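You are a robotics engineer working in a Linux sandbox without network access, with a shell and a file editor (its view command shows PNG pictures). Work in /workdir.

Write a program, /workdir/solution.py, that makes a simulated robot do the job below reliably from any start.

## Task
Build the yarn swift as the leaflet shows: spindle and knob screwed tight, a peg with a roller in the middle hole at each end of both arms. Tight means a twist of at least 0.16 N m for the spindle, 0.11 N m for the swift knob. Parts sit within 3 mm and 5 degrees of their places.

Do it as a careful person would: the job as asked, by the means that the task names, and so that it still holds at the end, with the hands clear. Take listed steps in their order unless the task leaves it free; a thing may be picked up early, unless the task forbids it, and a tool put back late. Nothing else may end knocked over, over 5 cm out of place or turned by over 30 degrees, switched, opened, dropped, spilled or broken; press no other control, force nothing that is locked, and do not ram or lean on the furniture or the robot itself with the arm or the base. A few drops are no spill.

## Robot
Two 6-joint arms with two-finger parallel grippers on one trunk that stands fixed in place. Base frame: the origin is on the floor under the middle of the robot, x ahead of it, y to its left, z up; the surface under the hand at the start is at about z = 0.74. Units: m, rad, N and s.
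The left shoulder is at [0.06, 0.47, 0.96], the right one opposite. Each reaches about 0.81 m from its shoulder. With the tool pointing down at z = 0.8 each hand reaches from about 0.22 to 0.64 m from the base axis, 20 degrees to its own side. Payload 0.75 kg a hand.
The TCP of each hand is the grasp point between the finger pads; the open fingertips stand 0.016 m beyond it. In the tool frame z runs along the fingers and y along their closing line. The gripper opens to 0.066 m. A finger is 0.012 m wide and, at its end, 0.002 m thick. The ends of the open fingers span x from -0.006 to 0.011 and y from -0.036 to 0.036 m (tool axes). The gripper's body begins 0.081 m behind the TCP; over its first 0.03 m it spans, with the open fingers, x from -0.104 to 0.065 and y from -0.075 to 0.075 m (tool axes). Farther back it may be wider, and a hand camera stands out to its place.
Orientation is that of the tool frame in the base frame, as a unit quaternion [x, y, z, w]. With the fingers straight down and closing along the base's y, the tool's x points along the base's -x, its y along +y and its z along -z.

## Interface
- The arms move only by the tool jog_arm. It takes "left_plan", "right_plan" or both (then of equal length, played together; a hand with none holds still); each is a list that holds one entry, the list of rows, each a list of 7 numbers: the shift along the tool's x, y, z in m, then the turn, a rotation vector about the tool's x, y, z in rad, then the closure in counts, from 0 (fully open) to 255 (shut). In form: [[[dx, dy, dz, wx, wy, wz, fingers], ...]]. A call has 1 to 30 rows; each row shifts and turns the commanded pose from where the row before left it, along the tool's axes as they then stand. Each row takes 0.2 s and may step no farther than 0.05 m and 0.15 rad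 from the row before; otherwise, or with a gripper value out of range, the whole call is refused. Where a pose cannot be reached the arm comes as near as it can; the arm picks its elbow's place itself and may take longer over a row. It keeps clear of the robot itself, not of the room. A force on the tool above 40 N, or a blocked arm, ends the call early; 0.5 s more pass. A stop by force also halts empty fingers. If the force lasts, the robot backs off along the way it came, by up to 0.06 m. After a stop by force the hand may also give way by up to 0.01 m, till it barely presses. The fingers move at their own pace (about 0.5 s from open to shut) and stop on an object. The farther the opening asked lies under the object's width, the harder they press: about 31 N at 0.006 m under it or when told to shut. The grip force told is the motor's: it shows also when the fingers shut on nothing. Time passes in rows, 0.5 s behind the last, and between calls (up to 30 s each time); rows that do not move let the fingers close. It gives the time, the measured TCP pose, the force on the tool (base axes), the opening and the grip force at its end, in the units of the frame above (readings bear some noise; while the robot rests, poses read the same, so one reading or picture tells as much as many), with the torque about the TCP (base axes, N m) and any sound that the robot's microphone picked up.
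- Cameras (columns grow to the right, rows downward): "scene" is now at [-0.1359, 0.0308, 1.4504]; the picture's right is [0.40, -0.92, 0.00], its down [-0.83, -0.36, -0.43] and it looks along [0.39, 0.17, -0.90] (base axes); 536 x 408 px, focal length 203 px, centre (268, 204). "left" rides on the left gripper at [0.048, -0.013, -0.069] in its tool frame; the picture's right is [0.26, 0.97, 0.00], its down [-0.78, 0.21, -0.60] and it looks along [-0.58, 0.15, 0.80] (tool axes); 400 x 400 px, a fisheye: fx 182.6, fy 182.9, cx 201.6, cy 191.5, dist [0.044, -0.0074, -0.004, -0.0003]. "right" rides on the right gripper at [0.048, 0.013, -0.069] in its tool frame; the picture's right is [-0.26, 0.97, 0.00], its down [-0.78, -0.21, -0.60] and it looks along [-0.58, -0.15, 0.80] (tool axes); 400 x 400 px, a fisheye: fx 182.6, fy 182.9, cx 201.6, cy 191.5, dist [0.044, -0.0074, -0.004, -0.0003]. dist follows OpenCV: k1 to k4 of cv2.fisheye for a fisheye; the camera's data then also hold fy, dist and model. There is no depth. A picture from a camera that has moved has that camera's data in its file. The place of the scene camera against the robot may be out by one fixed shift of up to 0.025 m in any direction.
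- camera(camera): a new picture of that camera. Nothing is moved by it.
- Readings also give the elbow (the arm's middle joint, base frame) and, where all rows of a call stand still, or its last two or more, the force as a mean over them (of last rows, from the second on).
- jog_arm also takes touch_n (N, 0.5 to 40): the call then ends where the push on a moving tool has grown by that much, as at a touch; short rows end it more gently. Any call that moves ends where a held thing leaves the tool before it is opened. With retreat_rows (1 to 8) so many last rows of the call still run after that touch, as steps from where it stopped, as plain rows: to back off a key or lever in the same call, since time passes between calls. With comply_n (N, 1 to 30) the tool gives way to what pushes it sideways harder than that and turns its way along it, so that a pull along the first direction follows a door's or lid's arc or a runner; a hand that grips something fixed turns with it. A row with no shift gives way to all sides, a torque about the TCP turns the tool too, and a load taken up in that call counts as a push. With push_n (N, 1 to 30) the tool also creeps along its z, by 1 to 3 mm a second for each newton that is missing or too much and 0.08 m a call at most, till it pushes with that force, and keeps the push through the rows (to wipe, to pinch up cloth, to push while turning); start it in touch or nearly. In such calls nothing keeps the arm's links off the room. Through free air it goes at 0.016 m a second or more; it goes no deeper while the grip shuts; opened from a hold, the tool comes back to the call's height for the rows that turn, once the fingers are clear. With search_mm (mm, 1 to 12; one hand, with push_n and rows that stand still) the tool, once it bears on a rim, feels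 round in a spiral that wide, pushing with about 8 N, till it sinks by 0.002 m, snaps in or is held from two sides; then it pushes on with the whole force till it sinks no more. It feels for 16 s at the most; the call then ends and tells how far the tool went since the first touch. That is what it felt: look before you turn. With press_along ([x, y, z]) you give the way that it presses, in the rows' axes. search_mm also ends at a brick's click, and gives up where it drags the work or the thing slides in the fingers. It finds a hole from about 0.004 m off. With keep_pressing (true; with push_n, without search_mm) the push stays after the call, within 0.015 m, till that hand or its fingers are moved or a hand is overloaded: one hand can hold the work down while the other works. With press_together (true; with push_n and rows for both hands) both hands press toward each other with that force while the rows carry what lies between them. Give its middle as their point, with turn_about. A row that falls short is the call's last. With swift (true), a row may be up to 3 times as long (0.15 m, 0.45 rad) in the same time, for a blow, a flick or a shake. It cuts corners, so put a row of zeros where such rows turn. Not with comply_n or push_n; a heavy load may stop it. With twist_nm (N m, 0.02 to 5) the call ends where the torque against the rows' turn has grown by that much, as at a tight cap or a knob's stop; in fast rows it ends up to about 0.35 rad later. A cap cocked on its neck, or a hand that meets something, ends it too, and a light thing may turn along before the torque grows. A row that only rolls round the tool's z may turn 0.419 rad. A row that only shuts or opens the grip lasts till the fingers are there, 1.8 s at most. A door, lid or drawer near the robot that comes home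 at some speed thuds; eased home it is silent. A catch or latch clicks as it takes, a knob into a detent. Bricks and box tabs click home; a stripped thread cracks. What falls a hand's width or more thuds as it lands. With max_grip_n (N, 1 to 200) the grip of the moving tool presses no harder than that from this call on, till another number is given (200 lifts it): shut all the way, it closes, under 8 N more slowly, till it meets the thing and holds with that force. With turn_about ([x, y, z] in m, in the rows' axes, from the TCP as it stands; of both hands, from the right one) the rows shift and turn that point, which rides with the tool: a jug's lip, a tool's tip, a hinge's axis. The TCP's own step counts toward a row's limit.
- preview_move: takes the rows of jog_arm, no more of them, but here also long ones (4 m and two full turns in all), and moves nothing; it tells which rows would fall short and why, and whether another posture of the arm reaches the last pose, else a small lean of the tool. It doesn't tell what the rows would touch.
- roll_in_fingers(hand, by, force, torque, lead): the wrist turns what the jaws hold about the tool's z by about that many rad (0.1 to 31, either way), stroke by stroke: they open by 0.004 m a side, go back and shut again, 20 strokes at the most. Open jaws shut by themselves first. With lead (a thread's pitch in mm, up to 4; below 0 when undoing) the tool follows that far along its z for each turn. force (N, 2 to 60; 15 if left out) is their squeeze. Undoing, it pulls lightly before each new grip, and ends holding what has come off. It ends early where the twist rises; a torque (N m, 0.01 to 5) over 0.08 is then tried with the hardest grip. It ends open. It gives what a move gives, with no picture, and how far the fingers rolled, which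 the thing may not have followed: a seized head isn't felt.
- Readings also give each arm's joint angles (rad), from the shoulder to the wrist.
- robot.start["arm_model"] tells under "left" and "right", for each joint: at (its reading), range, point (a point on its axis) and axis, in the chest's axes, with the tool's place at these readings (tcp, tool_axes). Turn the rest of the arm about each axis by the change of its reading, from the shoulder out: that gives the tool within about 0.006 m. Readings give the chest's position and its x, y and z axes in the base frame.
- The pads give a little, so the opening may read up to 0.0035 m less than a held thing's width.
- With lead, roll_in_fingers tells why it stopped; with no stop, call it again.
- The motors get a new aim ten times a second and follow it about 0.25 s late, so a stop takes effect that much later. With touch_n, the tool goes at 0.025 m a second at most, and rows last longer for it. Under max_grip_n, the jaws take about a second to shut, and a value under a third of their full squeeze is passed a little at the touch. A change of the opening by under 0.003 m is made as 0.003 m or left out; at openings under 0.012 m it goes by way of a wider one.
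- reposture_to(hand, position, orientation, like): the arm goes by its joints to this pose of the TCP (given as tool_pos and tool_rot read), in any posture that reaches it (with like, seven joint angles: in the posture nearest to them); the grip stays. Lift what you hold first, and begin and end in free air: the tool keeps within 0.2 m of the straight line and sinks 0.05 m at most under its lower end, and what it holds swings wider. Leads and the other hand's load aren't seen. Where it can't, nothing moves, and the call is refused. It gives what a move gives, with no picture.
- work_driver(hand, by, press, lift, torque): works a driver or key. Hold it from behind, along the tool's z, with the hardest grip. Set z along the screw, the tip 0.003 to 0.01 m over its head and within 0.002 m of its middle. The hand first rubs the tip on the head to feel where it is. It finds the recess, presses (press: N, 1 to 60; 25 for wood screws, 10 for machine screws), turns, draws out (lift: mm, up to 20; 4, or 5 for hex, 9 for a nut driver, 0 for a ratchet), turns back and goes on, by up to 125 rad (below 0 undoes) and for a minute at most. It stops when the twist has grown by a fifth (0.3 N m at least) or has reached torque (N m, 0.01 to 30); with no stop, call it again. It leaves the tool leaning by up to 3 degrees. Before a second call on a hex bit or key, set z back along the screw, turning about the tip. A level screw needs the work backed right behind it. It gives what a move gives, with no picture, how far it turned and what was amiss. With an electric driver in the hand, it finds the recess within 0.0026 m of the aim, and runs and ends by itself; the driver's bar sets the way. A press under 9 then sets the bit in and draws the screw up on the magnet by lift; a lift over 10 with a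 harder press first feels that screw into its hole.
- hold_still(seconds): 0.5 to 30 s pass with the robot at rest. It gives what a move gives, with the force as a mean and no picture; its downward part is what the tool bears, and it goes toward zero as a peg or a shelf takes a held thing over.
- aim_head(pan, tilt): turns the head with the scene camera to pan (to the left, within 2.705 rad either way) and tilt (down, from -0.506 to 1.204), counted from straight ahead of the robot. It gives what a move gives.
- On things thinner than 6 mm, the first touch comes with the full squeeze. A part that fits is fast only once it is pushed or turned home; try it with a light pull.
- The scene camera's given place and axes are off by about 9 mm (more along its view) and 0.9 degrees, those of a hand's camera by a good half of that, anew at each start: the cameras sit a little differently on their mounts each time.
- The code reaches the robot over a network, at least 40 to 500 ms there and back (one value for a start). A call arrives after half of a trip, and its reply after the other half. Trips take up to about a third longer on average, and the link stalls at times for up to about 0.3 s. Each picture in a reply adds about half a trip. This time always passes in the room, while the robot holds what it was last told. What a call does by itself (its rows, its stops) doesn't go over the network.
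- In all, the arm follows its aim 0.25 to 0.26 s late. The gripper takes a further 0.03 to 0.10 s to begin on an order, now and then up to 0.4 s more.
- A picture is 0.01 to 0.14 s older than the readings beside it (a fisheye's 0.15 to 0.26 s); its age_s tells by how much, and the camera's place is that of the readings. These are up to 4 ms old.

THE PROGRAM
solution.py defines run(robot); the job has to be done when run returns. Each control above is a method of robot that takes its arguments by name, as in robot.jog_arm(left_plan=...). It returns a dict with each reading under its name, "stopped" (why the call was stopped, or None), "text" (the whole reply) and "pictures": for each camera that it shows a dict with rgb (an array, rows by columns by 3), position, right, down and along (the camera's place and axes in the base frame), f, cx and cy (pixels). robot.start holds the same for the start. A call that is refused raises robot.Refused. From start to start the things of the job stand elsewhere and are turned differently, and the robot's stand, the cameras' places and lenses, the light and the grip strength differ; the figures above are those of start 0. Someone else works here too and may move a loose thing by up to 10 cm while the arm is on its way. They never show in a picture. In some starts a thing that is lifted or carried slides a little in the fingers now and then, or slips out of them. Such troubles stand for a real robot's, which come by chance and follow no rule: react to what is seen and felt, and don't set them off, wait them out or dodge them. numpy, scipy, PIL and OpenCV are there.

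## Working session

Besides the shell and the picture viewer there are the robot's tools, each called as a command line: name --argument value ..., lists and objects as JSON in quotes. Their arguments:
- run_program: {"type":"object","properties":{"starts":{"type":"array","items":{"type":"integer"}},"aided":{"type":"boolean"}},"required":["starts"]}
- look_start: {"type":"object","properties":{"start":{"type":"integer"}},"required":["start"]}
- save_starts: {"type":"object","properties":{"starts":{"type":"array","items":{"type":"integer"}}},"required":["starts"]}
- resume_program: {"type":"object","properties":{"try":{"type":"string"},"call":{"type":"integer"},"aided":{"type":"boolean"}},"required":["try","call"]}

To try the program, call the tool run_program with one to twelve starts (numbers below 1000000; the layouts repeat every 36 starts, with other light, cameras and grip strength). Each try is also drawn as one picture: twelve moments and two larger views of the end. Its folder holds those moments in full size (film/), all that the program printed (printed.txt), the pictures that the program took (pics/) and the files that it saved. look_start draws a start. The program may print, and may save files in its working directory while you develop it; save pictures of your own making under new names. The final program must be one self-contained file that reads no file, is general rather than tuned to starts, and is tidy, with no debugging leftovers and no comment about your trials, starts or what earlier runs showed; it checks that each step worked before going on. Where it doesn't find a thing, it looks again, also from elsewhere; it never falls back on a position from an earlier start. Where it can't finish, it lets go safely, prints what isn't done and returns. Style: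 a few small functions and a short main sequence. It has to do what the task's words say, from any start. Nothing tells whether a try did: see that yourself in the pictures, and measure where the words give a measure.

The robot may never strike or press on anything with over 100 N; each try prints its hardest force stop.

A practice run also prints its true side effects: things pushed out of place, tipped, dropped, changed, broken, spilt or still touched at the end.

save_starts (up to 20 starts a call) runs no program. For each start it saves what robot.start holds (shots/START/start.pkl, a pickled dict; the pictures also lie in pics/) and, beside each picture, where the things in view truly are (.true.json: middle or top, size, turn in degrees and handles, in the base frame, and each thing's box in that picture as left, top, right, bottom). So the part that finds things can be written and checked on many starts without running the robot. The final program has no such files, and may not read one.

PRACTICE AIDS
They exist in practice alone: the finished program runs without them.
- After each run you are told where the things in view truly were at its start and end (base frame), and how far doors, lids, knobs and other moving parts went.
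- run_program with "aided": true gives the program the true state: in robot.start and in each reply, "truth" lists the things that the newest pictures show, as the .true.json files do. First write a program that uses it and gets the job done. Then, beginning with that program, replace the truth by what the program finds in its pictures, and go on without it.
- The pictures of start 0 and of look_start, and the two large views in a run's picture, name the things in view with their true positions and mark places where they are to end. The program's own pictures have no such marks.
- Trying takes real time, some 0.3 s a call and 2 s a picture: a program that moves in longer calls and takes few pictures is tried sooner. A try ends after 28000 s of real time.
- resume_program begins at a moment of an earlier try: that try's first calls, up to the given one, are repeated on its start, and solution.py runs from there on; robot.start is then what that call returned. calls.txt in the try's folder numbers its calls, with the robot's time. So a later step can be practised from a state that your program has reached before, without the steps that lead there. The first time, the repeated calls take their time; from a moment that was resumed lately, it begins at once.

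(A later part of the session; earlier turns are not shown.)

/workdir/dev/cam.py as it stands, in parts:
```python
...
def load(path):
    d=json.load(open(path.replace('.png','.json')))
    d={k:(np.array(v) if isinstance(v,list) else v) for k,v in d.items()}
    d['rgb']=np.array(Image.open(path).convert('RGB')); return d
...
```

```bash
cd /workdir; cat > dev/mont.py <<'E'
import sys,glob
from PIL import Image, ImageDraw
def mont(fs,out='view/a.png',size=600,cols=3,crop=None,rot=True):
    rows=(len(fs)+cols-1)//cols
    W=Image.new('RGB',(size*cols,size*rows))
    for i,f in enumerate(fs):
        im=Image.open(f).convert('RGB')
        if crop: im=im.crop(crop)
        if rot and 'scene' not in f: im=im.rotate(180)
        im=im.resize((size,int(size*im.height/im.width)),Image.LANCZOS)
        ImageDraw.Draw(im).text((3,3),f.split('/')[-1],fill=(0,255,0))
        W.paste(im,(size*(i%cols),size*(i//cols)))
    W.save(out)
if __name__=='__main__':
    mont(sys.argv[3:],size=int(sys.argv[1]),cols=int(sys.argv[2]))
E
python3 -c "
import sys; sys.path.insert(0,'dev')
from mont import *
fs=sorted(glob.glob('runs/005_start0/pics/*left.png'))[1:]
print(fs)
mont([fs[0],fs[1],fs[3],fs[5]],size=800,cols=2,crop=(50,20,350,320))
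"
```

```text
['runs/005_start0/pics/003_left.png', 'runs/005_start0/pics/005_left.png', 'runs/005_start0/pics/008_left.png', 'runs/005_start0/pics/010_left.png', 'runs/005_start0/pics/012_left.png', 'runs/005_start0/pics/014_left.png', 'runs/005_start0/pics/018_left.png', 'runs/005_start0/pics/020_left.png', 'runs/005_start0/pics/023_left.png', 'runs/005_start0/pics/025_left.png', 'runs/005_start0/pics/027_left.png']
```

View /workdir/view/a.png

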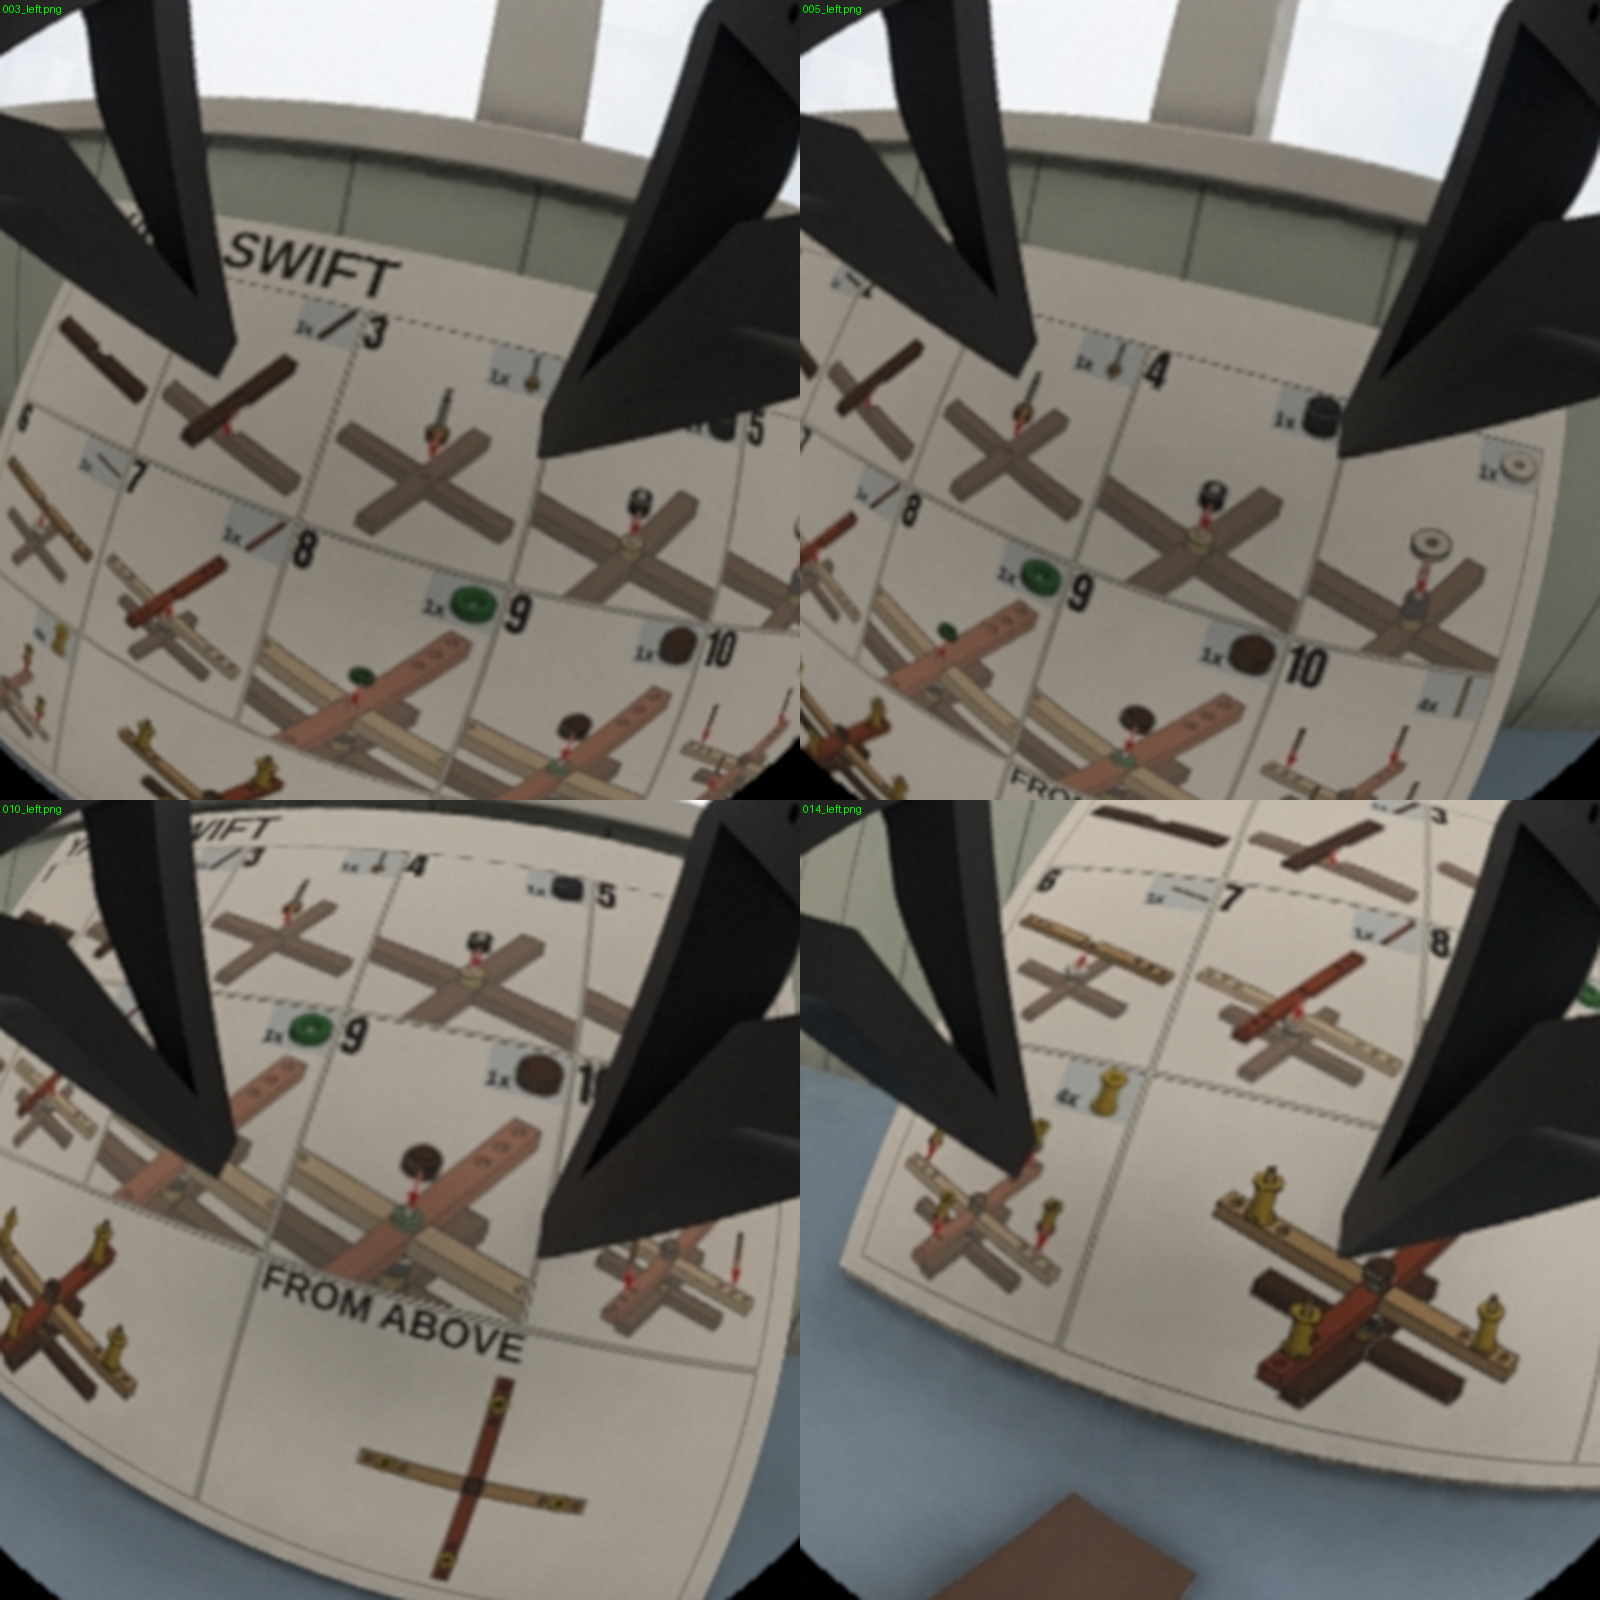

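```bash
cd /workdir; cat > dev/k0.py <<'E'
import pickle,numpy as np
from scipy.spatial.transform import Rotation as Rot
np.set_printoptions(precision=4,suppress=True,linewidth=150)
for s in (0,1,7):
  st=pickle.load(open(f'shots/{s}/start.pkl','rb'))
  for h in ('left','right'):
    m=st['arm_model'][h]
    idx=[0,1,3,4,5,6]
    q=np.array(m['at'])[idx]; P=np.array(m['point'])[idx]; A=np.array(m['axis'])[idx]; A/=np.linalg.norm(A,axis=1)[:,None]
    T=np.eye(4); P0=[];A0=[]
    for i in range(6):
        P0.append(T[:3,:3]@P[i]+T[:3,3]); A0.append(T[:3,:3]@A[i])
        R=Rot.from_rotvec(-q[i]*A[i]).as_matrix(); E=np.eye(4);E[:3,:3]=R;E[:3,3]=P[i]-R@P[i]; T=T@E
    print(s,h); print(np.c_[np.array(P0),np.array(A0)]); print(T[:3,:3]@m['tcp']+T[:3,3]); print(T[:3,:3]@np.array(m['tool_axes']).T)
    c=st['pictures'][h]; R=Rot.from_quat(st[h+'_tool_rot']).as_matrix()
    print('cam',R.T@(c['position']-st[h+'_tool_pos']),(R.T@np.array([c['right'],c['down'],c['along']]).T).T.ravel())
allt=pickle.load(open('dev/allt.pkl','rb'))
for s in range(36):
    o=[]
    for n in ['riser sleeve','thrust washer','top washer','spindle','wooden peg','yarn roller']:
        for t in allt[s]:
            if t['name']==n:
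                c=t['centre']; l=np.hypot(c[0]-.06,c[1]-.47); r=np.hypot(c[0]-.06,c[1]+.47)
                o.append(f"{n.split()[1][:3] if ' ' in n else 'sp'+str(t['tilt'])} {l*100:.0f}/{r*100:.0f}")
    print(s,' '.join(o))
E
python3 dev/k0.py | awk 'NR<=25 || NR>72'; python3 -c "import torch" ; python3 -c "import numba"; which gcc cc; pip list 2>/dev/null | head -40
```

```text
0 left
[[ 0.06    0.47   -0.048   0.      0.     -1.    ]
 [ 0.06    0.47   -0.     -0.0001  1.      0.    ]
 [ 0.1195  0.47    0.3    -0.0001  1.      0.    ]
 [ 0.1196  0.47    0.5    -0.0001 -0.     -1.    ]
 [ 0.1196  0.47    0.6    -0.0001  1.     -0.    ]
 [ 0.1197  0.47    0.7047 -0.0001  0.     -1.    ]]
[0.1195 0.47   0.7997]
[[ 1.      0.0007 -0.0007]
 [-0.0006  1.     -0.    ]
 [ 0.0007 -0.      1.    ]]
cam [ 0.0455 -0.0137 -0.0701] [ 0.2571  0.9664 -0.0007 -0.7749  0.2057 -0.5977 -0.5775  0.1541  0.8017]
0 right
[[ 0.06   -0.47   -0.0481  0.      0.      1.    ]
 [ 0.06   -0.47    0.     -0.      1.      0.    ]
 [ 0.1195 -0.4699  0.3    -0.      1.     -0.    ]
 [ 0.1195 -0.47    0.5    -0.      0.      1.    ]
 [ 0.1195 -0.47    0.6     0.0001  1.      0.    ]
 [ 0.1195 -0.47    0.7048 -0.0001  0.      1.    ]]
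[ 0.1194 -0.4701  0.7998]
[[ 1.     -0.0008 -0.0009]
 [ 0.0007  1.      0.    ]
 [ 0.0009 -0.0001  1.    ]]
cam [ 0.0481  0.012  -0.069 ] [-0.2556  0.9669 -0.0006 -0.7739 -0.2049 -0.5992 -0.5794 -0.1527  0.8006]
1 left
0 sle 24/86 was 29/73 was 51/82 sp98 58/65 peg 70/68 peg 72/64 peg 75/60 peg 77/57 rol 37/65 rol 44/59 rol 57/46 rol 64/42
1 sle 80/43 was 65/70 was 70/39 sp91 66/71 peg 80/60 peg 83/58 peg 87/56 peg 91/55 rol 58/58 rol 64/61 rol 63/41 rol 72/56
2 sle 50/83 was 73/39 was 79/69 sp98 59/69 peg 73/61 peg 76/58 peg 80/56 peg 84/54 rol 59/56 rol 63/45 rol 70/54 rol 80/43
3 sle 75/37 was 84/36 was 80/43 sp98 60/59 peg 65/64 peg 69/61 peg 73/59 peg 77/56 rol 50/66 rol 58/51 rol 66/48 rol 64/43
4 sle 31/91 was 35/79 was 66/39 sp98 65/81 peg 59/68 peg 63/65 peg 66/62 peg 70/60 rol 44/62 rol 46/71 rol 55/53 rol 63/54
5 sle 53/92 was 68/56 was 69/40 sp98 68/76 peg 69/70 peg 72/67 peg 76/65 peg 79/63 rol 54/67 rol 44/57 rol 57/44 rol 64/49
6 sle 42/60 was 39/80 was 79/38 sp98 61/69 peg 65/63 peg 70/62 peg 74/62 peg 79/62 rol 50/50 rol 54/56 rol 59/49 rol 59/42
7 sle 60/45 was 59/57 was 60/64 sp0 71/67 peg 73/63 peg 75/59 peg 78/55 peg 80/52 rol 58/77 rol 66/73 rol 68/53 rol 65/47
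8 sle 54/85 was 77/46 was 43/69 sp98 59/77 peg 57/63 peg 60/60 peg 64/57 peg 68/54 rol 40/78 rol 51/74 rol 49/60 rol 63/41
9 sle 75/31 was 73/39 was 91/67 sp0 72/62 peg 75/59 peg 78/56 peg 82/54 peg 86/52 rol 60/54 rol 66/65 rol 76/45 rol 86/43
10 sle 34/75 was 73/32 was 66/53 sp0 73/67 peg 77/65 peg 80/62 peg 84/60 peg 87/58 rol 50/56 rol 61/47 rol 71/44 rol 78/39
11 sle 65/59 was 84/41 was 59/64 sp0 72/69 peg 75/65 peg 77/61 peg 80/58 peg 82/55 rol 50/58 rol 71/45 rol 64/39 rol 75/39
12 sle 58/74 was 30/74 was 55/58 sp98 66/76 peg 63/64 peg 66/61 peg 70/58 peg 74/56 rol 43/66 rol 46/56 rol 62/50 rol 68/43
13 sle 67/76 was 36/72 was 70/40 sp98 81/72 peg 71/63 peg 74/60 peg 78/57 peg 81/55 rol 60/60 rol 68/52 rol 81/47 rol 91/58
14 sle 65/57 was 52/49 was 82/64 sp98 69/75 peg 71/61 peg 74/58 peg 78/56 peg 82/53 rol 58/61 rol 60/67 rol 65/49 rol 72/34
15 sle 65/62 was 86/39 was 89/65 sp98 69/53 peg 78/55 peg 82/52 peg 85/49 peg 89/47 rol 55/49 rol 65/46 rol 72/42 rol 70/33
16 sle 67/46 was 63/70 was 84/36 sp98 70/77 peg 70/60 peg 73/57 peg 77/54 peg 80/51 rol 53/62 rol 59/59 rol 50/52 rol 61/49
17 sle 31/91 was 68/47 was 36/75 sp98 63/64 peg 75/63 peg 78/60 peg 82/57 peg 85/55 rol 48/63 rol 55/50 rol 63/52 rol 75/49
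18 sle 50/77 was 47/70 was 65/43 sp0 78/68 peg 82/61 peg 85/58 peg 87/55 rol 64/58 rol 62/49 rol 67/53 rol 75/34
19 sle 69/72 was 63/48 was 97/51 sp98 71/58 peg 79/61 peg 82/59 peg 85/56 peg 89/54 rol 54/51 rol 70/52 rol 71/41 rol 78/47
20 sle 64/43 was 44/56 was 99/47 sp98 79/61 peg 82/56 peg 86/54 peg 90/53 peg 94/52 rol 76/49 rol 71/37 rol 81/27 rol 87/21
21 sle 44/70 was 80/51 was 61/67 sp0 64/75 peg 67/72 peg 71/69 peg 74/67 peg 78/64 rol 42/65 rol 55/57 rol 58/45 rol 65/47
22 sle 24/82 was 54/51 was 36/70 sp0 59/76 peg 61/72 peg 64/68 peg 67/65 peg 70/61 rol 49/64 rol 59/61 rol 55/66 rol 73/56
23 sle 37/75 was 63/38 was 39/62 sp98 77/66 peg 68/55 peg 72/52 peg 75/49 peg 79/46 rol 59/49 rol 66/45 rol 78/37 rol 84/25
24 sle 46/61 was 64/67 was 65/36 sp98 73/59 peg 78/54 peg 83/53 peg 87/53 peg 92/53 rol 64/53 rol 61/49 rol 71/44 rol 80/26
25 sle 57/55 was 56/44 was 82/36 sp98 58/72 peg 67/60 peg 71/57 peg 74/54 peg 78/51 rol 47/60 rol 62/52 rol 48/52 rol 67/43
26 sle 39/73 was 48/73 was 73/51 sp0 69/64 peg 73/61 peg 76/58 peg 80/56 peg 84/53 rol 58/63 rol 62/53 rol 67/38 rol 91/53
27 sle 79/44 was 57/44 was 63/54 sp0 76/67 peg 80/66 peg 84/65 peg 88/64 peg 92/63 rol 74/59 rol 68/48 rol 75/37 rol 86/42
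28 sle 74/35 was 39/62 was 68/40 sp98 58/58 peg 68/64 peg 71/60 peg 74/57 peg 78/54 rol 50/59 rol 53/67 rol 60/49 rol 75/44
29 sle 34/67 was 26/83 was 62/58 sp98 59/72 peg 66/77 peg 70/75 peg 73/72 peg 76/70 rol 44/68 rol 44/57 rol 54/66 rol 60/51
30 sle 64/40 was 45/78 was 80/46 sp98 63/68 peg 57/67 peg 60/64 peg 63/60 peg 67/57 rol 43/56 rol 47/61 rol 56/58 rol 58/49
31 sle 21/91 was 49/51 was 43/70 sp98 62/81 peg 56/71 peg 59/68 peg 63/65 peg 66/62 rol 34/68 rol 55/63 rol 59/50 rol 70/50
32 sle 69/47 was 53/60 was 40/71 sp98 59/79 peg 68/67 peg 70/64 peg 74/61 peg 77/58 rol 43/62 rol 64/61 rol 58/64 rol 64/50
33 sle 64/63 was 36/77 was 65/43 sp98 65/87 peg 68/71 peg 71/68 peg 74/65 peg 78/62 rol 45/71 rol 60/78 rol 65/50 rol 54/57
34 sle 53/54 was 67/53 was 61/44 sp98 93/73 peg 84/64 peg 86/61 peg 87/57 peg 89/53 rol 66/46 rol 79/44 rol 90/44 rol 85/33
35 sle 50/74 was 70/54 was 41/69 sp0 67/84 peg 68/80 peg 68/75 peg 69/71 peg 70/67 rol 54/67 rol 55/56 rol 61/49 rol 74/44Traceback (most recent call last):
  File "<string>", line 1, in <module>
    import torch
ModuleNotFoundError: No module named 'torch'
Traceback (most recent call last):
  File "<string>", line 1, in <module>
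    import numba
ModuleNotFoundError: No module named 'numba'
which: no gcc in (/usr/local/sbin:/usr/local/bin:/usr/sbin:/usr/bin:/sbin:/bin)
which: no cc in (/usr/local/sbin:/usr/local/bin:/usr/sbin:/usr/bin:/sbin:/bin)
```

```bash
cd /workdir; cat > dev/base1.py <<'E'
import numpy as np, pickle, time, os
from scipy.spatial.transform import Rotation
np.set_printoptions(precision=4,suppress=True,linewidth=170)
class Logged:
    def __init__(s,robot):
        s._r=robot; s.start=robot.start; s.Refused=robot.Refused; s.n=0
        s._f=open('log.pkl','wb'); pickle.dump(('start',{},robot.start),s._f); s._f.flush()
    def __getattr__(s,name):
        def call(**kw):
            r=getattr(s._r,name)(**kw); s.n+=1
            pickle.dump((name,kw,r),s._f); s._f.flush(); return r
        return call
def rot(v): return Rotation.from_rotvec(v).as_matrix()
def rotvec(R): return Rotation.from_matrix(R).as_rotvec()
def frame(p=(0,0,0),R=None):
    T=np.eye(4); T[:3,3]=p
    if R is not None: T[:3,:3]=R
    return T
def rz(a): c,s=np.cos(a),np.sin(a); return np.array([[c,-s,0],[s,c,0],[0,0,1.]])
def ry(a): c,s=np.cos(a),np.sin(a); return np.array([[c,0,s],[0,1.,0],[-s,0,c]])
def rx(a): c,s=np.cos(a),np.sin(a); return np.array([[1.,0,0],[0,c,-s],[0,s,c]])
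inv=np.linalg.inv; D=np.pi/180
DOWN=np.diag([-1.,1,-1])
SIDE={'left':1,'right':-1}
LO=np.array([-3.054,-1.815,0.3,-3.054,-1.83,-3.054]); HI=np.array([3.054,1.22,3.1,3.054,2.19,3.054])
def fk(h,q):
    s=-SIDE[h]
    R=rz(s*q[0])@ry(q[1]); p=np.array([.06,.47*SIDE[h],.96])+R@[.0595,0,.3]
    R=R@ry(q[2]); p=p+R@[0,0,.3]
    R=R@rz(s*q[3])@ry(q[4])@rz(s*q[5])
    return frame(p+R@[0,0,.1998],R)
def ik(h,T):
    s=-SIDE[h]
    w=T[:3,3]-.1998*T[:3,2]-[.06,.47*SIDE[h],.96]
    a=np.hypot(.0595,.3); off=np.arctan2(.0595,.3); d=np.linalg.norm(w)
    c=(d*d-a*a-.09)/(2*a*.3)
    if abs(c)>1: return None
    e=np.arccos(c); q1=np.arctan2(w[1],w[0])
    q2=np.arctan2(np.hypot(w[0],w[1]),w[2])-np.arctan2(.3*np.sin(e),a+.3*np.cos(e))-off; q3=e+off
    M=(rz(q1)@ry(q2+q3)).T@T[:3,:3]
    q=np.array([s*q1,q2,q3,s*np.arctan2(M[1,2],M[0,2]),np.arccos(np.clip(M[2,2],-1,1)),s*np.arctan2(M[2,1],-M[2,0])])
    return q if np.all((q>LO)&(q<HI)) else None
def read(r,h): return frame(r[h+'_tool_pos'],Rotation.from_quat(r[h+'_tool_rot']).as_matrix())
def joints(r,h): return np.delete(r[h+'_joint angles'],2)
def tool(h,p,yaw=0,tilt=0):
    p=np.array(p,float); az=np.arctan2(p[1]-.47*SIDE[h],p[0]-.06)
    return frame(p,rz(az)@ry(-tilt*D)@rz(-az+yaw*D)@DOWN)
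class Arm:
    def __init__(s,robot,h):
        s.robot=robot; s.h=h; s.r=robot.start; s.cmd=read(s.r,h); s.g=0
    def path(s,Ts,**kw):
        rows=[];A=s.cmd
        for T in Ts:
            d=inv(A)@T; rows.append([float(x) for x in (*d[:3,3],*rotvec(d[:3,:3]),s.g)]); A=T
        for i in range(0,len(rows),30):
            s.r=s.robot.jog_arm(**{s.h+'_plan':[rows[i:i+30]]},**kw)
            if s.r['stopped']: print('STOP',s.r['stopped'])
        s.cmd=A
        return s.r
    def go(s,T,g=None,**kw):
        if g is not None: s.g=g
        q0,q1=ik(s.h,s.cmd),ik(s.h,T)
        n=int(np.ceil(max(1,np.abs(q1-q0).sum()/.14,np.linalg.norm(T[:3,3]-s.cmd[:3,3])/.035)))
        return s.path([fk(s.h,q0+(q1-q0)*(i+1)/n) for i in range(n)],**kw)
    def line(s,T,g=None,step=.03,**kw):
        if g is not None: s.g=g
        A=s.cmd; v=rotvec(A[:3,:3].T@T[:3,:3])
        n=int(np.ceil(max(1,np.linalg.norm(v)/.12,np.linalg.norm(T[:3,3]-A[:3,3])/step)))
        return s.path([frame(A[:3,3]+(T[:3,3]-A[:3,3])*f,A[:3,:3]@rot(v*f)) for f in (np.arange(n)+1)/n],**kw)
    def look(s): return s.robot.camera(camera=s.h)['pictures'][s.h]
    def err(s):
        return (ik(s.h,read(s.r,s.h))-ik(s.h,s.cmd))*1000, (read(s.r,s.h)[:3,3]-s.cmd[:3,3])*1000
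E
cat dev/base1.py - > solution.py <<'E'
def run(robot):
    t0=time.time()
    print(os.getcwd(), os.path.exists('/workdir/dev/base1.py'))
    robot=Logged(robot)
    L=Arm(robot,'left'); Q=Arm(robot,'right')
    print(ik('left',L.cmd),joints(L.r,'left'),ik('right',Q.cmd),joints(Q.r,'right'))
    Q.go(tool('right',[0.35,-0.3,0.95]))
    L.go(tool('left',[0.42,0.3,0.88]))
    q=ik('left',L.cmd)
    for j in range(6):
        print('joint',j)
        for d in [.03,.002,.002,-.004,-.004,-.004,-.004,-.004,-.004,-.004,-.004,.016,.004,.004]:
            q[j]+=d; L.path([fk('left',q)]); print(d,np.round(L.err()[0],1),np.round(L.err()[1],1),L.r['left_contact_force'],L.r['t'])
    print('time',time.time()-t0)
    for p,yaw in [([.488,.389,.80],-19),([.488,.389,.80],60),([.458,.647,.80],60),([.3,.66,.80],0),([.42,.776,.80],70),([.29,.362,.79],0),([.25,.238,.79],0),([.27,.155,.83],0),([.455,.045,.79],-40),([.455,.045,.79],-90),([.506,.222,.79],0)]:
        L.line(frame([0,0,.05])@L.cmd)
        L.go(tool('left',np.add(p,[0,0,.04]),yaw)); L.line(tool('left',p,yaw)); L.look()
    L.go(tool('left',[0.4,0.4,0.9]))
    Q.go(tool('right',[0.25,-0.085,0.88],60)); Q.look()
    Q.line(tool('right',[0.21,-0.085,0.80],0));Q.look()
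    Q.line(tool('right',[0.25,-0.085,0.88],0));
    Q.go(tool('right',[0.52,-0.1,0.87],0,20));Q.look()
    Q.go(tool('right',[0.54,-0.02,0.87],20,30));Q.look()
    for g in (60,120,180,255):
        Q.line(Q.cmd,g); Q.path([Q.cmd]*3); print(g,Q.r['right_grip_width']); Q.look()
    print('time',time.time()-t0)
E
```

```text
(no output)
```

run_program --starts '[0]'

```text
start 0: the program ran to its end; ended at 163 s after 152 calls; force stops 0; side effects: none; picture: runs/006_start0/film.png
truly, at the start (base frame, m): swift base middle [0.488, 0.389, 0.75], turned 161.0 degrees; cross foot middle [0.429, 0.539, 0.75], turned -8.0 degrees; riser sleeve middle [0.276, 0.362, 0.75], turned -16.0 degrees; thrust washer middle [0.237, 0.238, 0.744], turned -136.0 degrees; pale arm middle [0.458, 0.647, 0.75], turned -5.0 degrees; red arm middle [0.42, 0.776, 0.75], turned 171.0 degrees; top washer middle [0.506, 0.222, 0.744], turned 160.0 degrees; wooden peg middle [0.562, -0.017, 0.786], turned -105.0 degrees; yarn roller middle [0.253, 0.155, 0.765], turned -132.0 degrees; wooden peg middle [0.55, -0.06, 0.786], turned -105.0 degrees; yarn roller middle [0.266, 0.085, 0.765], turned -78.0 degrees; wooden peg middle [0.538, -0.103, 0.786], turned -105.0 degrees; yarn roller middle [0.268, -0.064, 0.765], turned -75.0 degrees; wooden peg middle [0.526, -0.147, 0.786], turned -105.0 degrees; yarn roller middle [0.306, -0.125, 0.765], turned 14.0 degrees; spindle middle [0.455, 0.045, 0.751], turned -1.0 degrees
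truly, at the end (base frame, m): swift base middle [0.488, 0.389, 0.75], turned 161.0 degrees; cross foot middle [0.429, 0.539, 0.75], turned -8.0 degrees; riser sleeve middle [0.276, 0.362, 0.75], turned -16.0 degrees; thrust washer middle [0.237, 0.238, 0.744], turned -136.0 degrees; pale arm middle [0.458, 0.647, 0.75], turned -5.0 degrees; red arm middle [0.42, 0.776, 0.75], turned 171.0 degrees; top washer middle [0.506, 0.222, 0.744], turned 160.0 degrees; wooden peg middle [0.562, -0.017, 0.786], turned -105.0 degrees; yarn roller middle [0.253, 0.155, 0.765], turned -132.0 degrees; wooden peg middle [0.55, -0.06, 0.786], turned -105.0 degrees; yarn roller middle [0.266, 0.085, 0.765], turned -78.0 degrees; wooden peg middle [0.538, -0.103, 0.786], turned -105.0 degrees; yarn roller middle [0.268, -0.064, 0.765], turned -75.0 degrees; wooden peg middle [0.526, -0.147, 0.786], turned -105.0 degrees; yarn roller middle [0.306, -0.125, 0.765], turned 14.0 degrees; spindle middle [0.455, 0.045, 0.751], turned -1.0 degrees
 [ -2.2   0.9 -11.8  -9.2   6.4  -0.8] [3.7 0.8 2.6] [0.4, 0.2, 0.4] 51.9
0.004 [ -1.8   1.4 -12.   -9.9   2.5  -0.1] [4.4 0.5 2.3] [1.5, -0.3, 0.3] 52.7
0.004 [ -1.6   1.5 -12.2 -12.7  -0.1   5.4] [5.1 0.6 2.3] [1.5, 0.1, 0.6] 53.6
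joint 4
0.03 [ -1.3   2.9 -11.6  -6.9   1.1   4.9] [ 4.1 -0.1  1.6] [1.5, -0.4, 0.5] 54.4
0.002 [ -1.4   2.5 -11.   -6.9  -1.1   4.7] [ 4.3 -0.2  1.6] [1.8, -1.1, 0.5] 55.2
0.002 [-0.5  2.1 -8.3 -7.8 -2.8  6.1] [ 3.7 -0.1  1.1] [3.2, -1.0, -0.7] 56.0
-0.004 [-0.5  2.1 -8.3 -7.8  1.2  6.1] [3.  0.3 1.1] [2.3, -1.1, 0.1] 56.8
-0.004 [-0.5  2.1 -8.3 -7.8  5.2  6.1] [2.3 0.6 1.2] [-0.6, -0.7, 0.1] 57.6
-0.004 [-1.2  2.4 -8.7 -8.8  3.1  5.9] [2.9 0.8 1.2] [2.1, -1.1, 0.4] 58.4
-0.004 [-1.3  2.6 -9.1 -8.8  7.2  5.8] [2.3 1.1 1.2] [-0.1, -0.1, 0.3] 59.2
-0.004 [-1.1  1.5 -7.3 -8.7  1.7  5.9] [2.8 0.8 1.2] [0.9, -0.6, 0.5] 60.2
-0.004 [-1.3  2.6 -9.1 -5.6  7.2  4.1] [2.1 0.6 1.2] [-0.6, 0.6, 0.1] 61.0
-0.004 [-1.8  2.2 -8.7 -6.6  5.   6. ] [2.6 0.8 1.3] [1.7, -1.0, 1.0] 61.7
-0.004 [-1.1  2.8 -9.2 -9.6  3.4  6.2] [3.1 0.8 1.1] [0.9, 0.2, 0.3] 62.5
0.016 [-1.8  2.1 -3.5 -4.5 -8.4  2.9] [ 3.1  0.1 -0.1] [3.0, -2.0, 0.6] 63.3
0.004 [-2.7  2.1 -3.7 -3.6 -6.1  3.6] [ 2.8  0.5 -0. ] [3.1, -0.4, -1.0] 64.1
0.004 [-1.4  2.3 -4.4 -4.7 -2.4  3.5] [2.3 0.4 0.1] [-0.1, -0.4, -0.3] 64.9
joint 5
0.03 [-0.4  2.  -4.  -7.8  3.5 -1.8] [1.2 1.1 0.2] [-0.2, 0.4, -1.1] 65.8
0.002 [-1.2  1.8 -3.8 -6.8  0.9 -3.1] [1.7 1.  0.2] [1.5, -0.4, -0.6] 66.6
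0.002 [-1.2  1.8 -3.8 -6.8  0.9 -5.1] [1.7 1.  0.2] [0.8, -1.0, -1.0] 67.4
-0.004 [-2.7  2.3 -3.8 -4.8 -0.5 -1.7] [ 2.   1.1 -0. ] [1.0, -0.7, -0.5] 68.2
-0.004 [-2.7  2.3 -3.8 -4.8 -0.5  2.3] [ 2.   1.1 -0. ] [2.9, -0.8, -0.9] 68.9
-0.004 [-2.8  2.4 -4.3 -1.8  0.8  2.7] [1.7 0.7 0.1] [-0.1, -0.4, 0.6] 69.7
-0.004 [-2.   2.6 -4.4 -5.8 -2.   9.6] [ 2.4  0.8 -0. ] [2.3, -1.4, 0.4] 70.5
-0.004 [-2.   2.6 -4.4 -5.8 -2.  13.6] [ 2.4  0.8 -0. ] [2.1, -1.8, -0.5] 71.3
-0.004 [-1.7  1.5 -2.6 -4.4 -3.4  1.1] [ 2.   0.6 -0. ] [-0.2, 0.3, 0.1] 72.1
-0.004 [-1.7  1.5 -2.6 -4.4 -3.4  5.1] [ 2.   0.6 -0. ] [-1.0, -0.5, -0.2] 72.9
-0.004 [-1.7  1.5 -2.6 -4.4 -3.4  9.1] [ 2.   0.6 -0. ] [-0.8, -0.4, 0.2] 73.7
0.016 [-1.5  3.1 -4.6 -5.3 -4.9 -4.3] [ 2.8  0.3 -0.2] [2.3, -0.6, 0.3] 74.5
0.004 [-1.4  2.7 -4.3 -6.4  2.4 -7.5] [ 1.5  1.1 -0. ] [-1.2, 0.9, -0.2] 75.2
0.004 [ -1.4   2.7  -4.3  -6.4   2.4 -11.5] [ 1.5  1.1 -0. ] [-1.0, 1.3, 0.7] 76.0
time 103.40099239349365
60 0.0499
120 0.035
180 0.019
255 0.0
time 238.22978687286377
```

```bash
cd /workdir; ls runs/006_start0; head -66 runs/006_start0/printed.txt; python3 dev/mont.py 600 3 $(ls runs/006_start0/pics/*left.png | tail -n +2 | head -9)
```

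```text
calls.txt
film
film.png
log.pkl
pics
printed.txt
solution.py
/workdir/runs/006_start0 True
[ 0.2414  0.1631  1.4141 -0.0006  1.5872  0.2394] [0.241 0.164 1.412 0.    1.59  0.239] [1.0211 0.8455 0.6083 0.002  1.715  1.0113] [1.021 0.845 0.609 0.002 1.714 1.011]
joint 0
0.03 [-3.5 -7.7 -1.3 -7.1 -3.6  2.1] [2.8 1.5 3.4] [0.5, 0.0, 1.4] 9.6
0.002 [-5.9 -7.3 -1.9 -6.1 -1.6  5.2] [2.9 2.3 3.4] [-0.5, 1.0, 1.3] 10.4
0.002 [-3.9 -7.  -2.6 -6.1 -1.1  3.2] [2.7 1.5 3.5] [-0.7, 0.2, 1.4] 11.3
-0.004 [ 0.1 -7.  -2.6 -6.1 -1.1  3.2] [2.  0.1 3.5] [-0.8, -0.1, 1.2] 12.0
-0.004 [ 4.1 -6.9 -2.5 -6.1 -1.4  3.2] [ 1.2 -1.3  3.4] [-0.6, 0.7, 1.4] 12.9
-0.004 [ 8.4 -6.8 -2.7 -7.2  1.4  4. ] [ 0.1 -2.4  3.4] [-1.5, 0.6, 0.1] 13.7
-0.004 [ 9.1 -6.2 -1.6 -7.2 -0.3  4.8] [-0.1 -2.6  2.9] [-2.2, 0.4, 0.0] 14.6
-0.004 [ 9.8 -3.2 -2.1 -8.3  4.3  6. ] [-1.  -2.3  1.8] [-1.9, 0.0, 0.2] 15.3
-0.004 [ 4.9 -3.7 -2.  -3.1  4.8  2.5] [-0.6 -1.3  2. ] [-2.3, 0.2, 1.1] 16.1
-0.004 [ 9.3 -2.1 -3.4 -5.1  0.9  1.8] [-0.2 -3.   1.7] [0.4, -0.1, 0.2] 16.9
-0.004 [ 6.6 -4.6 -0.6 -5.1  0.7  3.2] [-0.4 -1.8  2. ] [-0.7, 0.7, -1.7] 17.7
0.016 [-3.8 -3.2 -2.8 -6.2  8.6  1.3] [0.7 2.6 2. ] [-2.1, 0.9, 0.0] 18.5
0.004 [-4.4 -3.6 -1.  -6.2  2.8  2.7] [1.3 2.5 1.7] [-1.4, 1.4, 0.1] 19.3
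0.004 [-4.6 -3.1 -2.6 -8.2  0.2  3.6] [2.4 2.4 1.9] [1.1, 0.8, 0.9] 20.1
joint 1
0.03 [-4.9 -9.5 -2.9 -7.5  1.1  3. ] [2.9 2.1 4.5] [-0.6, 0.4, 0.6] 20.9
0.002 [-4.2 -9.  -0.6 -7.5 -3.7  3.7] [2.9 1.9 3.7] [-0.3, -0.4, 1.6] 21.7
0.002 [-4.2 -6.5 -1.7 -3.5  0.1  1.6] [2.1 1.5 3. ] [-0.7, 1.2, 0.6] 22.5
-0.004 [-3.8 -1.9 -2.4 -3.5  9.2  4. ] [0.2 2.2 1.4] [-2.4, 1.1, -0.3] 23.4
-0.004 [-4.1  2.2 -2.6 -4.5  7.5  4.2] [ 0.4  2.5 -0.2] [-0.5, 0.7, -0.1] 24.1
-0.004 [-3.8  6.3 -2.3 -2.5  6.3  3.4] [-0.   2.2 -1.9] [-0.2, 0.6, -1.1] 24.9
-0.004 [-3.5  8.8 -0.2 -5.5  0.2  3.4] [ 0.4  2.4 -3.4] [1.6, -0.3, -1.0] 25.8
-0.004 [-4.  12.9 -0.2 -4.5  1.9  2.3] [-0.2  2.8 -5. ] [1.3, -0.2, -1.7] 26.6
-0.004 [-4.7 19.  -3.5 -3.6  9.3  1.2] [-0.9  3.2 -6.6] [0.9, -0.3, -2.4] 27.3
-0.004 [-1.7 14.2 -0.9 -9.5  0.3  9.3] [ 0.2  2.5 -5.4] [1.6, 0.8, -1.3] 28.1
-0.004 [-2.6 16.7 -2.8 -7.5  7.3  7.2] [-0.6  2.9 -5.9] [1.9, 0.2, -2.1] 29.0
0.016 [-2.6 -4.1 -0.1 -3.3 -1.3  3.1] [1.3 1.1 1.7] [-1.1, 0.0, 0.5] 29.8
0.004 [-1.8 -2.3 -3.3 -4.4  3.2  4.5] [1.3 1.  1.7] [-1.5, 1.0, 0.1] 30.6
0.004 [-1.8 -5.6 -2.8 -4.4  2.   4.5] [1.6 0.8 2.9] [-1.0, 0.0, 0.3] 31.4
joint 2
0.03 [ -1.4  -6.  -10.8  -5.6   1.    3.6] [ 4.5 -0.6  4.9] [0.7, -0.6, 0.7] 32.2
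0.002 [-1.9 -5.4 -9.7 -4.7 -0.9  2.5] [ 4.5 -0.5  4.4] [0.9, -0.7, 0.8] 33.0
0.002 [-2.3 -6.5 -3.1 -3.6 -6.6  3.7] [ 3.4 -0.1  3.2] [1.9, -1.2, 1.5] 33.7
-0.004 [-2.5 -6.4  1.2 -3.6 -6.9  3.4] [2.1 0.7 2.1] [0.8, 0.0, -0.2] 34.5
-0.004 [-1.6 -5.8  4.  -4.7  0.7  2.9] [-0.3  1.8  1.3] [-2.8, 1.3, 0.4] 35.3
-0.004 [-1.7 -5.1  6.6 -5.8  4.1  3.3] [-1.7  2.7  0.4] [-3.4, 2.4, 0.6] 36.1
-0.004 [-1.6 -2.9  3.5 -5.7  4.6  3.5] [-1.   2.3  0.4] [-4.1, 2.3, 0.0] 36.9
-0.004 [-1.1 -2.   4.7 -4.6  3.8  5.3] [-1.5  2.1 -0.3] [-3.3, 1.2, -0.9] 37.7
-0.004 [-0.9 -2.  -0.6 -5.6  6.9  6. ] [-0.3  1.6  1. ] [-3.4, 1.3, -0.2] 38.5
-0.004 [-1.7 -1.8  3.7 -1.4  0.1  5. ] [-0.7  1.3 -0.2] [-2.3, 1.2, 0.0] 39.3
-0.004 [-1.5 -1.3  3.6 -1.3  3.6  5.2] [-1.3  1.6 -0.4] [-4.3, 1.8, -0.7] 40.1
0.016 [ -1.2  -1.5 -10.   -2.4  -0.3   2.1] [ 3.8 -0.9  3.1] [1.6, -0.8, 0.0] 40.9
0.004 [ -2.8  -1.4 -12.5  -5.7   1.6  -1.8] [ 4.8 -0.1  3.6] [-0.1, -0.6, 1.0] 41.7
0.004 [ -2.1  -1.7 -12.   -6.8   0.1  -0.6] [ 4.9 -0.2  3.6] [0.9, -0.9, 2.2] 42.4
joint 3
0.03 [ -2.4  -0.6 -13.4  -5.4   5.2   0.7] [ 4.3 -0.1  3.5] [-0.3, 0.5, 0.7] 43.2
0.002 [ -2.7  -1.1 -12.6  -5.3   4.   -0.7] [4.4 0.  3.5] [0.9, -0.6, 1.0] 44.0
0.002 [ -2.7  -1.1 -12.6  -7.3   4.   -0.7] [4.5 0.3 3.5] [-0.1, -0.4, 1.7] 44.8
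-0.004 [ -2.7  -1.1 -12.6  -3.3   4.   -0.7] [ 4.2 -0.3  3.5] [0.0, -0.6, 1.5] 45.6
-0.004 [ -2.1  -0.8 -13.2  -1.3   5.1   1.1] [ 3.9 -0.8  3.5] [-0.3, 0.0, 1.1] 46.4
-0.004 [ -1.9  -0.8 -12.7   2.7   4.7   1.2] [ 3.5 -1.4  3.4] [1.2, -0.4, 0.2] 47.2
-0.004 [ -2.4  -1.5 -11.8  -4.9   2.6  -1.3] [ 4.3 -0.2  3.5] [1.0, -0.4, 1.1] 48.0
-0.004 [ -0.8  -1.6 -11.8  -3.9   1.7   2. ] [ 4.1 -1.   3.5] [0.7, -0.6, 1.6] 48.8
-0.004 [ -1.4  -0.2 -11.4  -3.2   3.5   1. ] [ 3.6 -0.6  2.9] [-0.3, 1.3, 1.1] 49.6
-0.004 [ -1.2   0.5 -12.6   0.9   3.9   1.2] [ 3.5 -1.4  2.9] [-1.0, 0.7, 0.3] 50.4
-0.004 [ -1.3  -0.9 -11.3  -3.5  -1.4   1.5] [ 4.5 -1.   3.1] [0.4, -0.7, 1.5] 51.1
0.016 [ -2.2   0.9 -11.8  -9.2   6.4  -0.8] [3.7 0.8 2.6] [0.4, 0.2, 0.4] 51.9
0.004 [ -1.8   1.4 -12.   -9.9   2.5  -0.1] [4.4 0.5 2.3] [1.5, -0.3, 0.3] 52.7
0.004 [ -1.6   1.5 -12.2 -12.7  -0.1   5.4] [5.1 0.6 2.3] [1.5, 0.1, 0.6] 53.6
joint 4
0.03 [ -1.3   2.9 -11.6  -6.9   1.1   4.9] [ 4.1 -0.1  1.6] [1.5, -0.4, 0.5] 54.4
0.002 [ -1.4   2.5 -11.   -6.9  -1.1   4.7] [ 4.3 -0.2  1.6] [1.8, -1.1, 0.5] 55.2
0.002 [-0.5  2.1 -8.3 -7.8 -2.8  6.1] [ 3.7 -0.1  1.1] [3.2, -1.0, -0.7] 56.0
```

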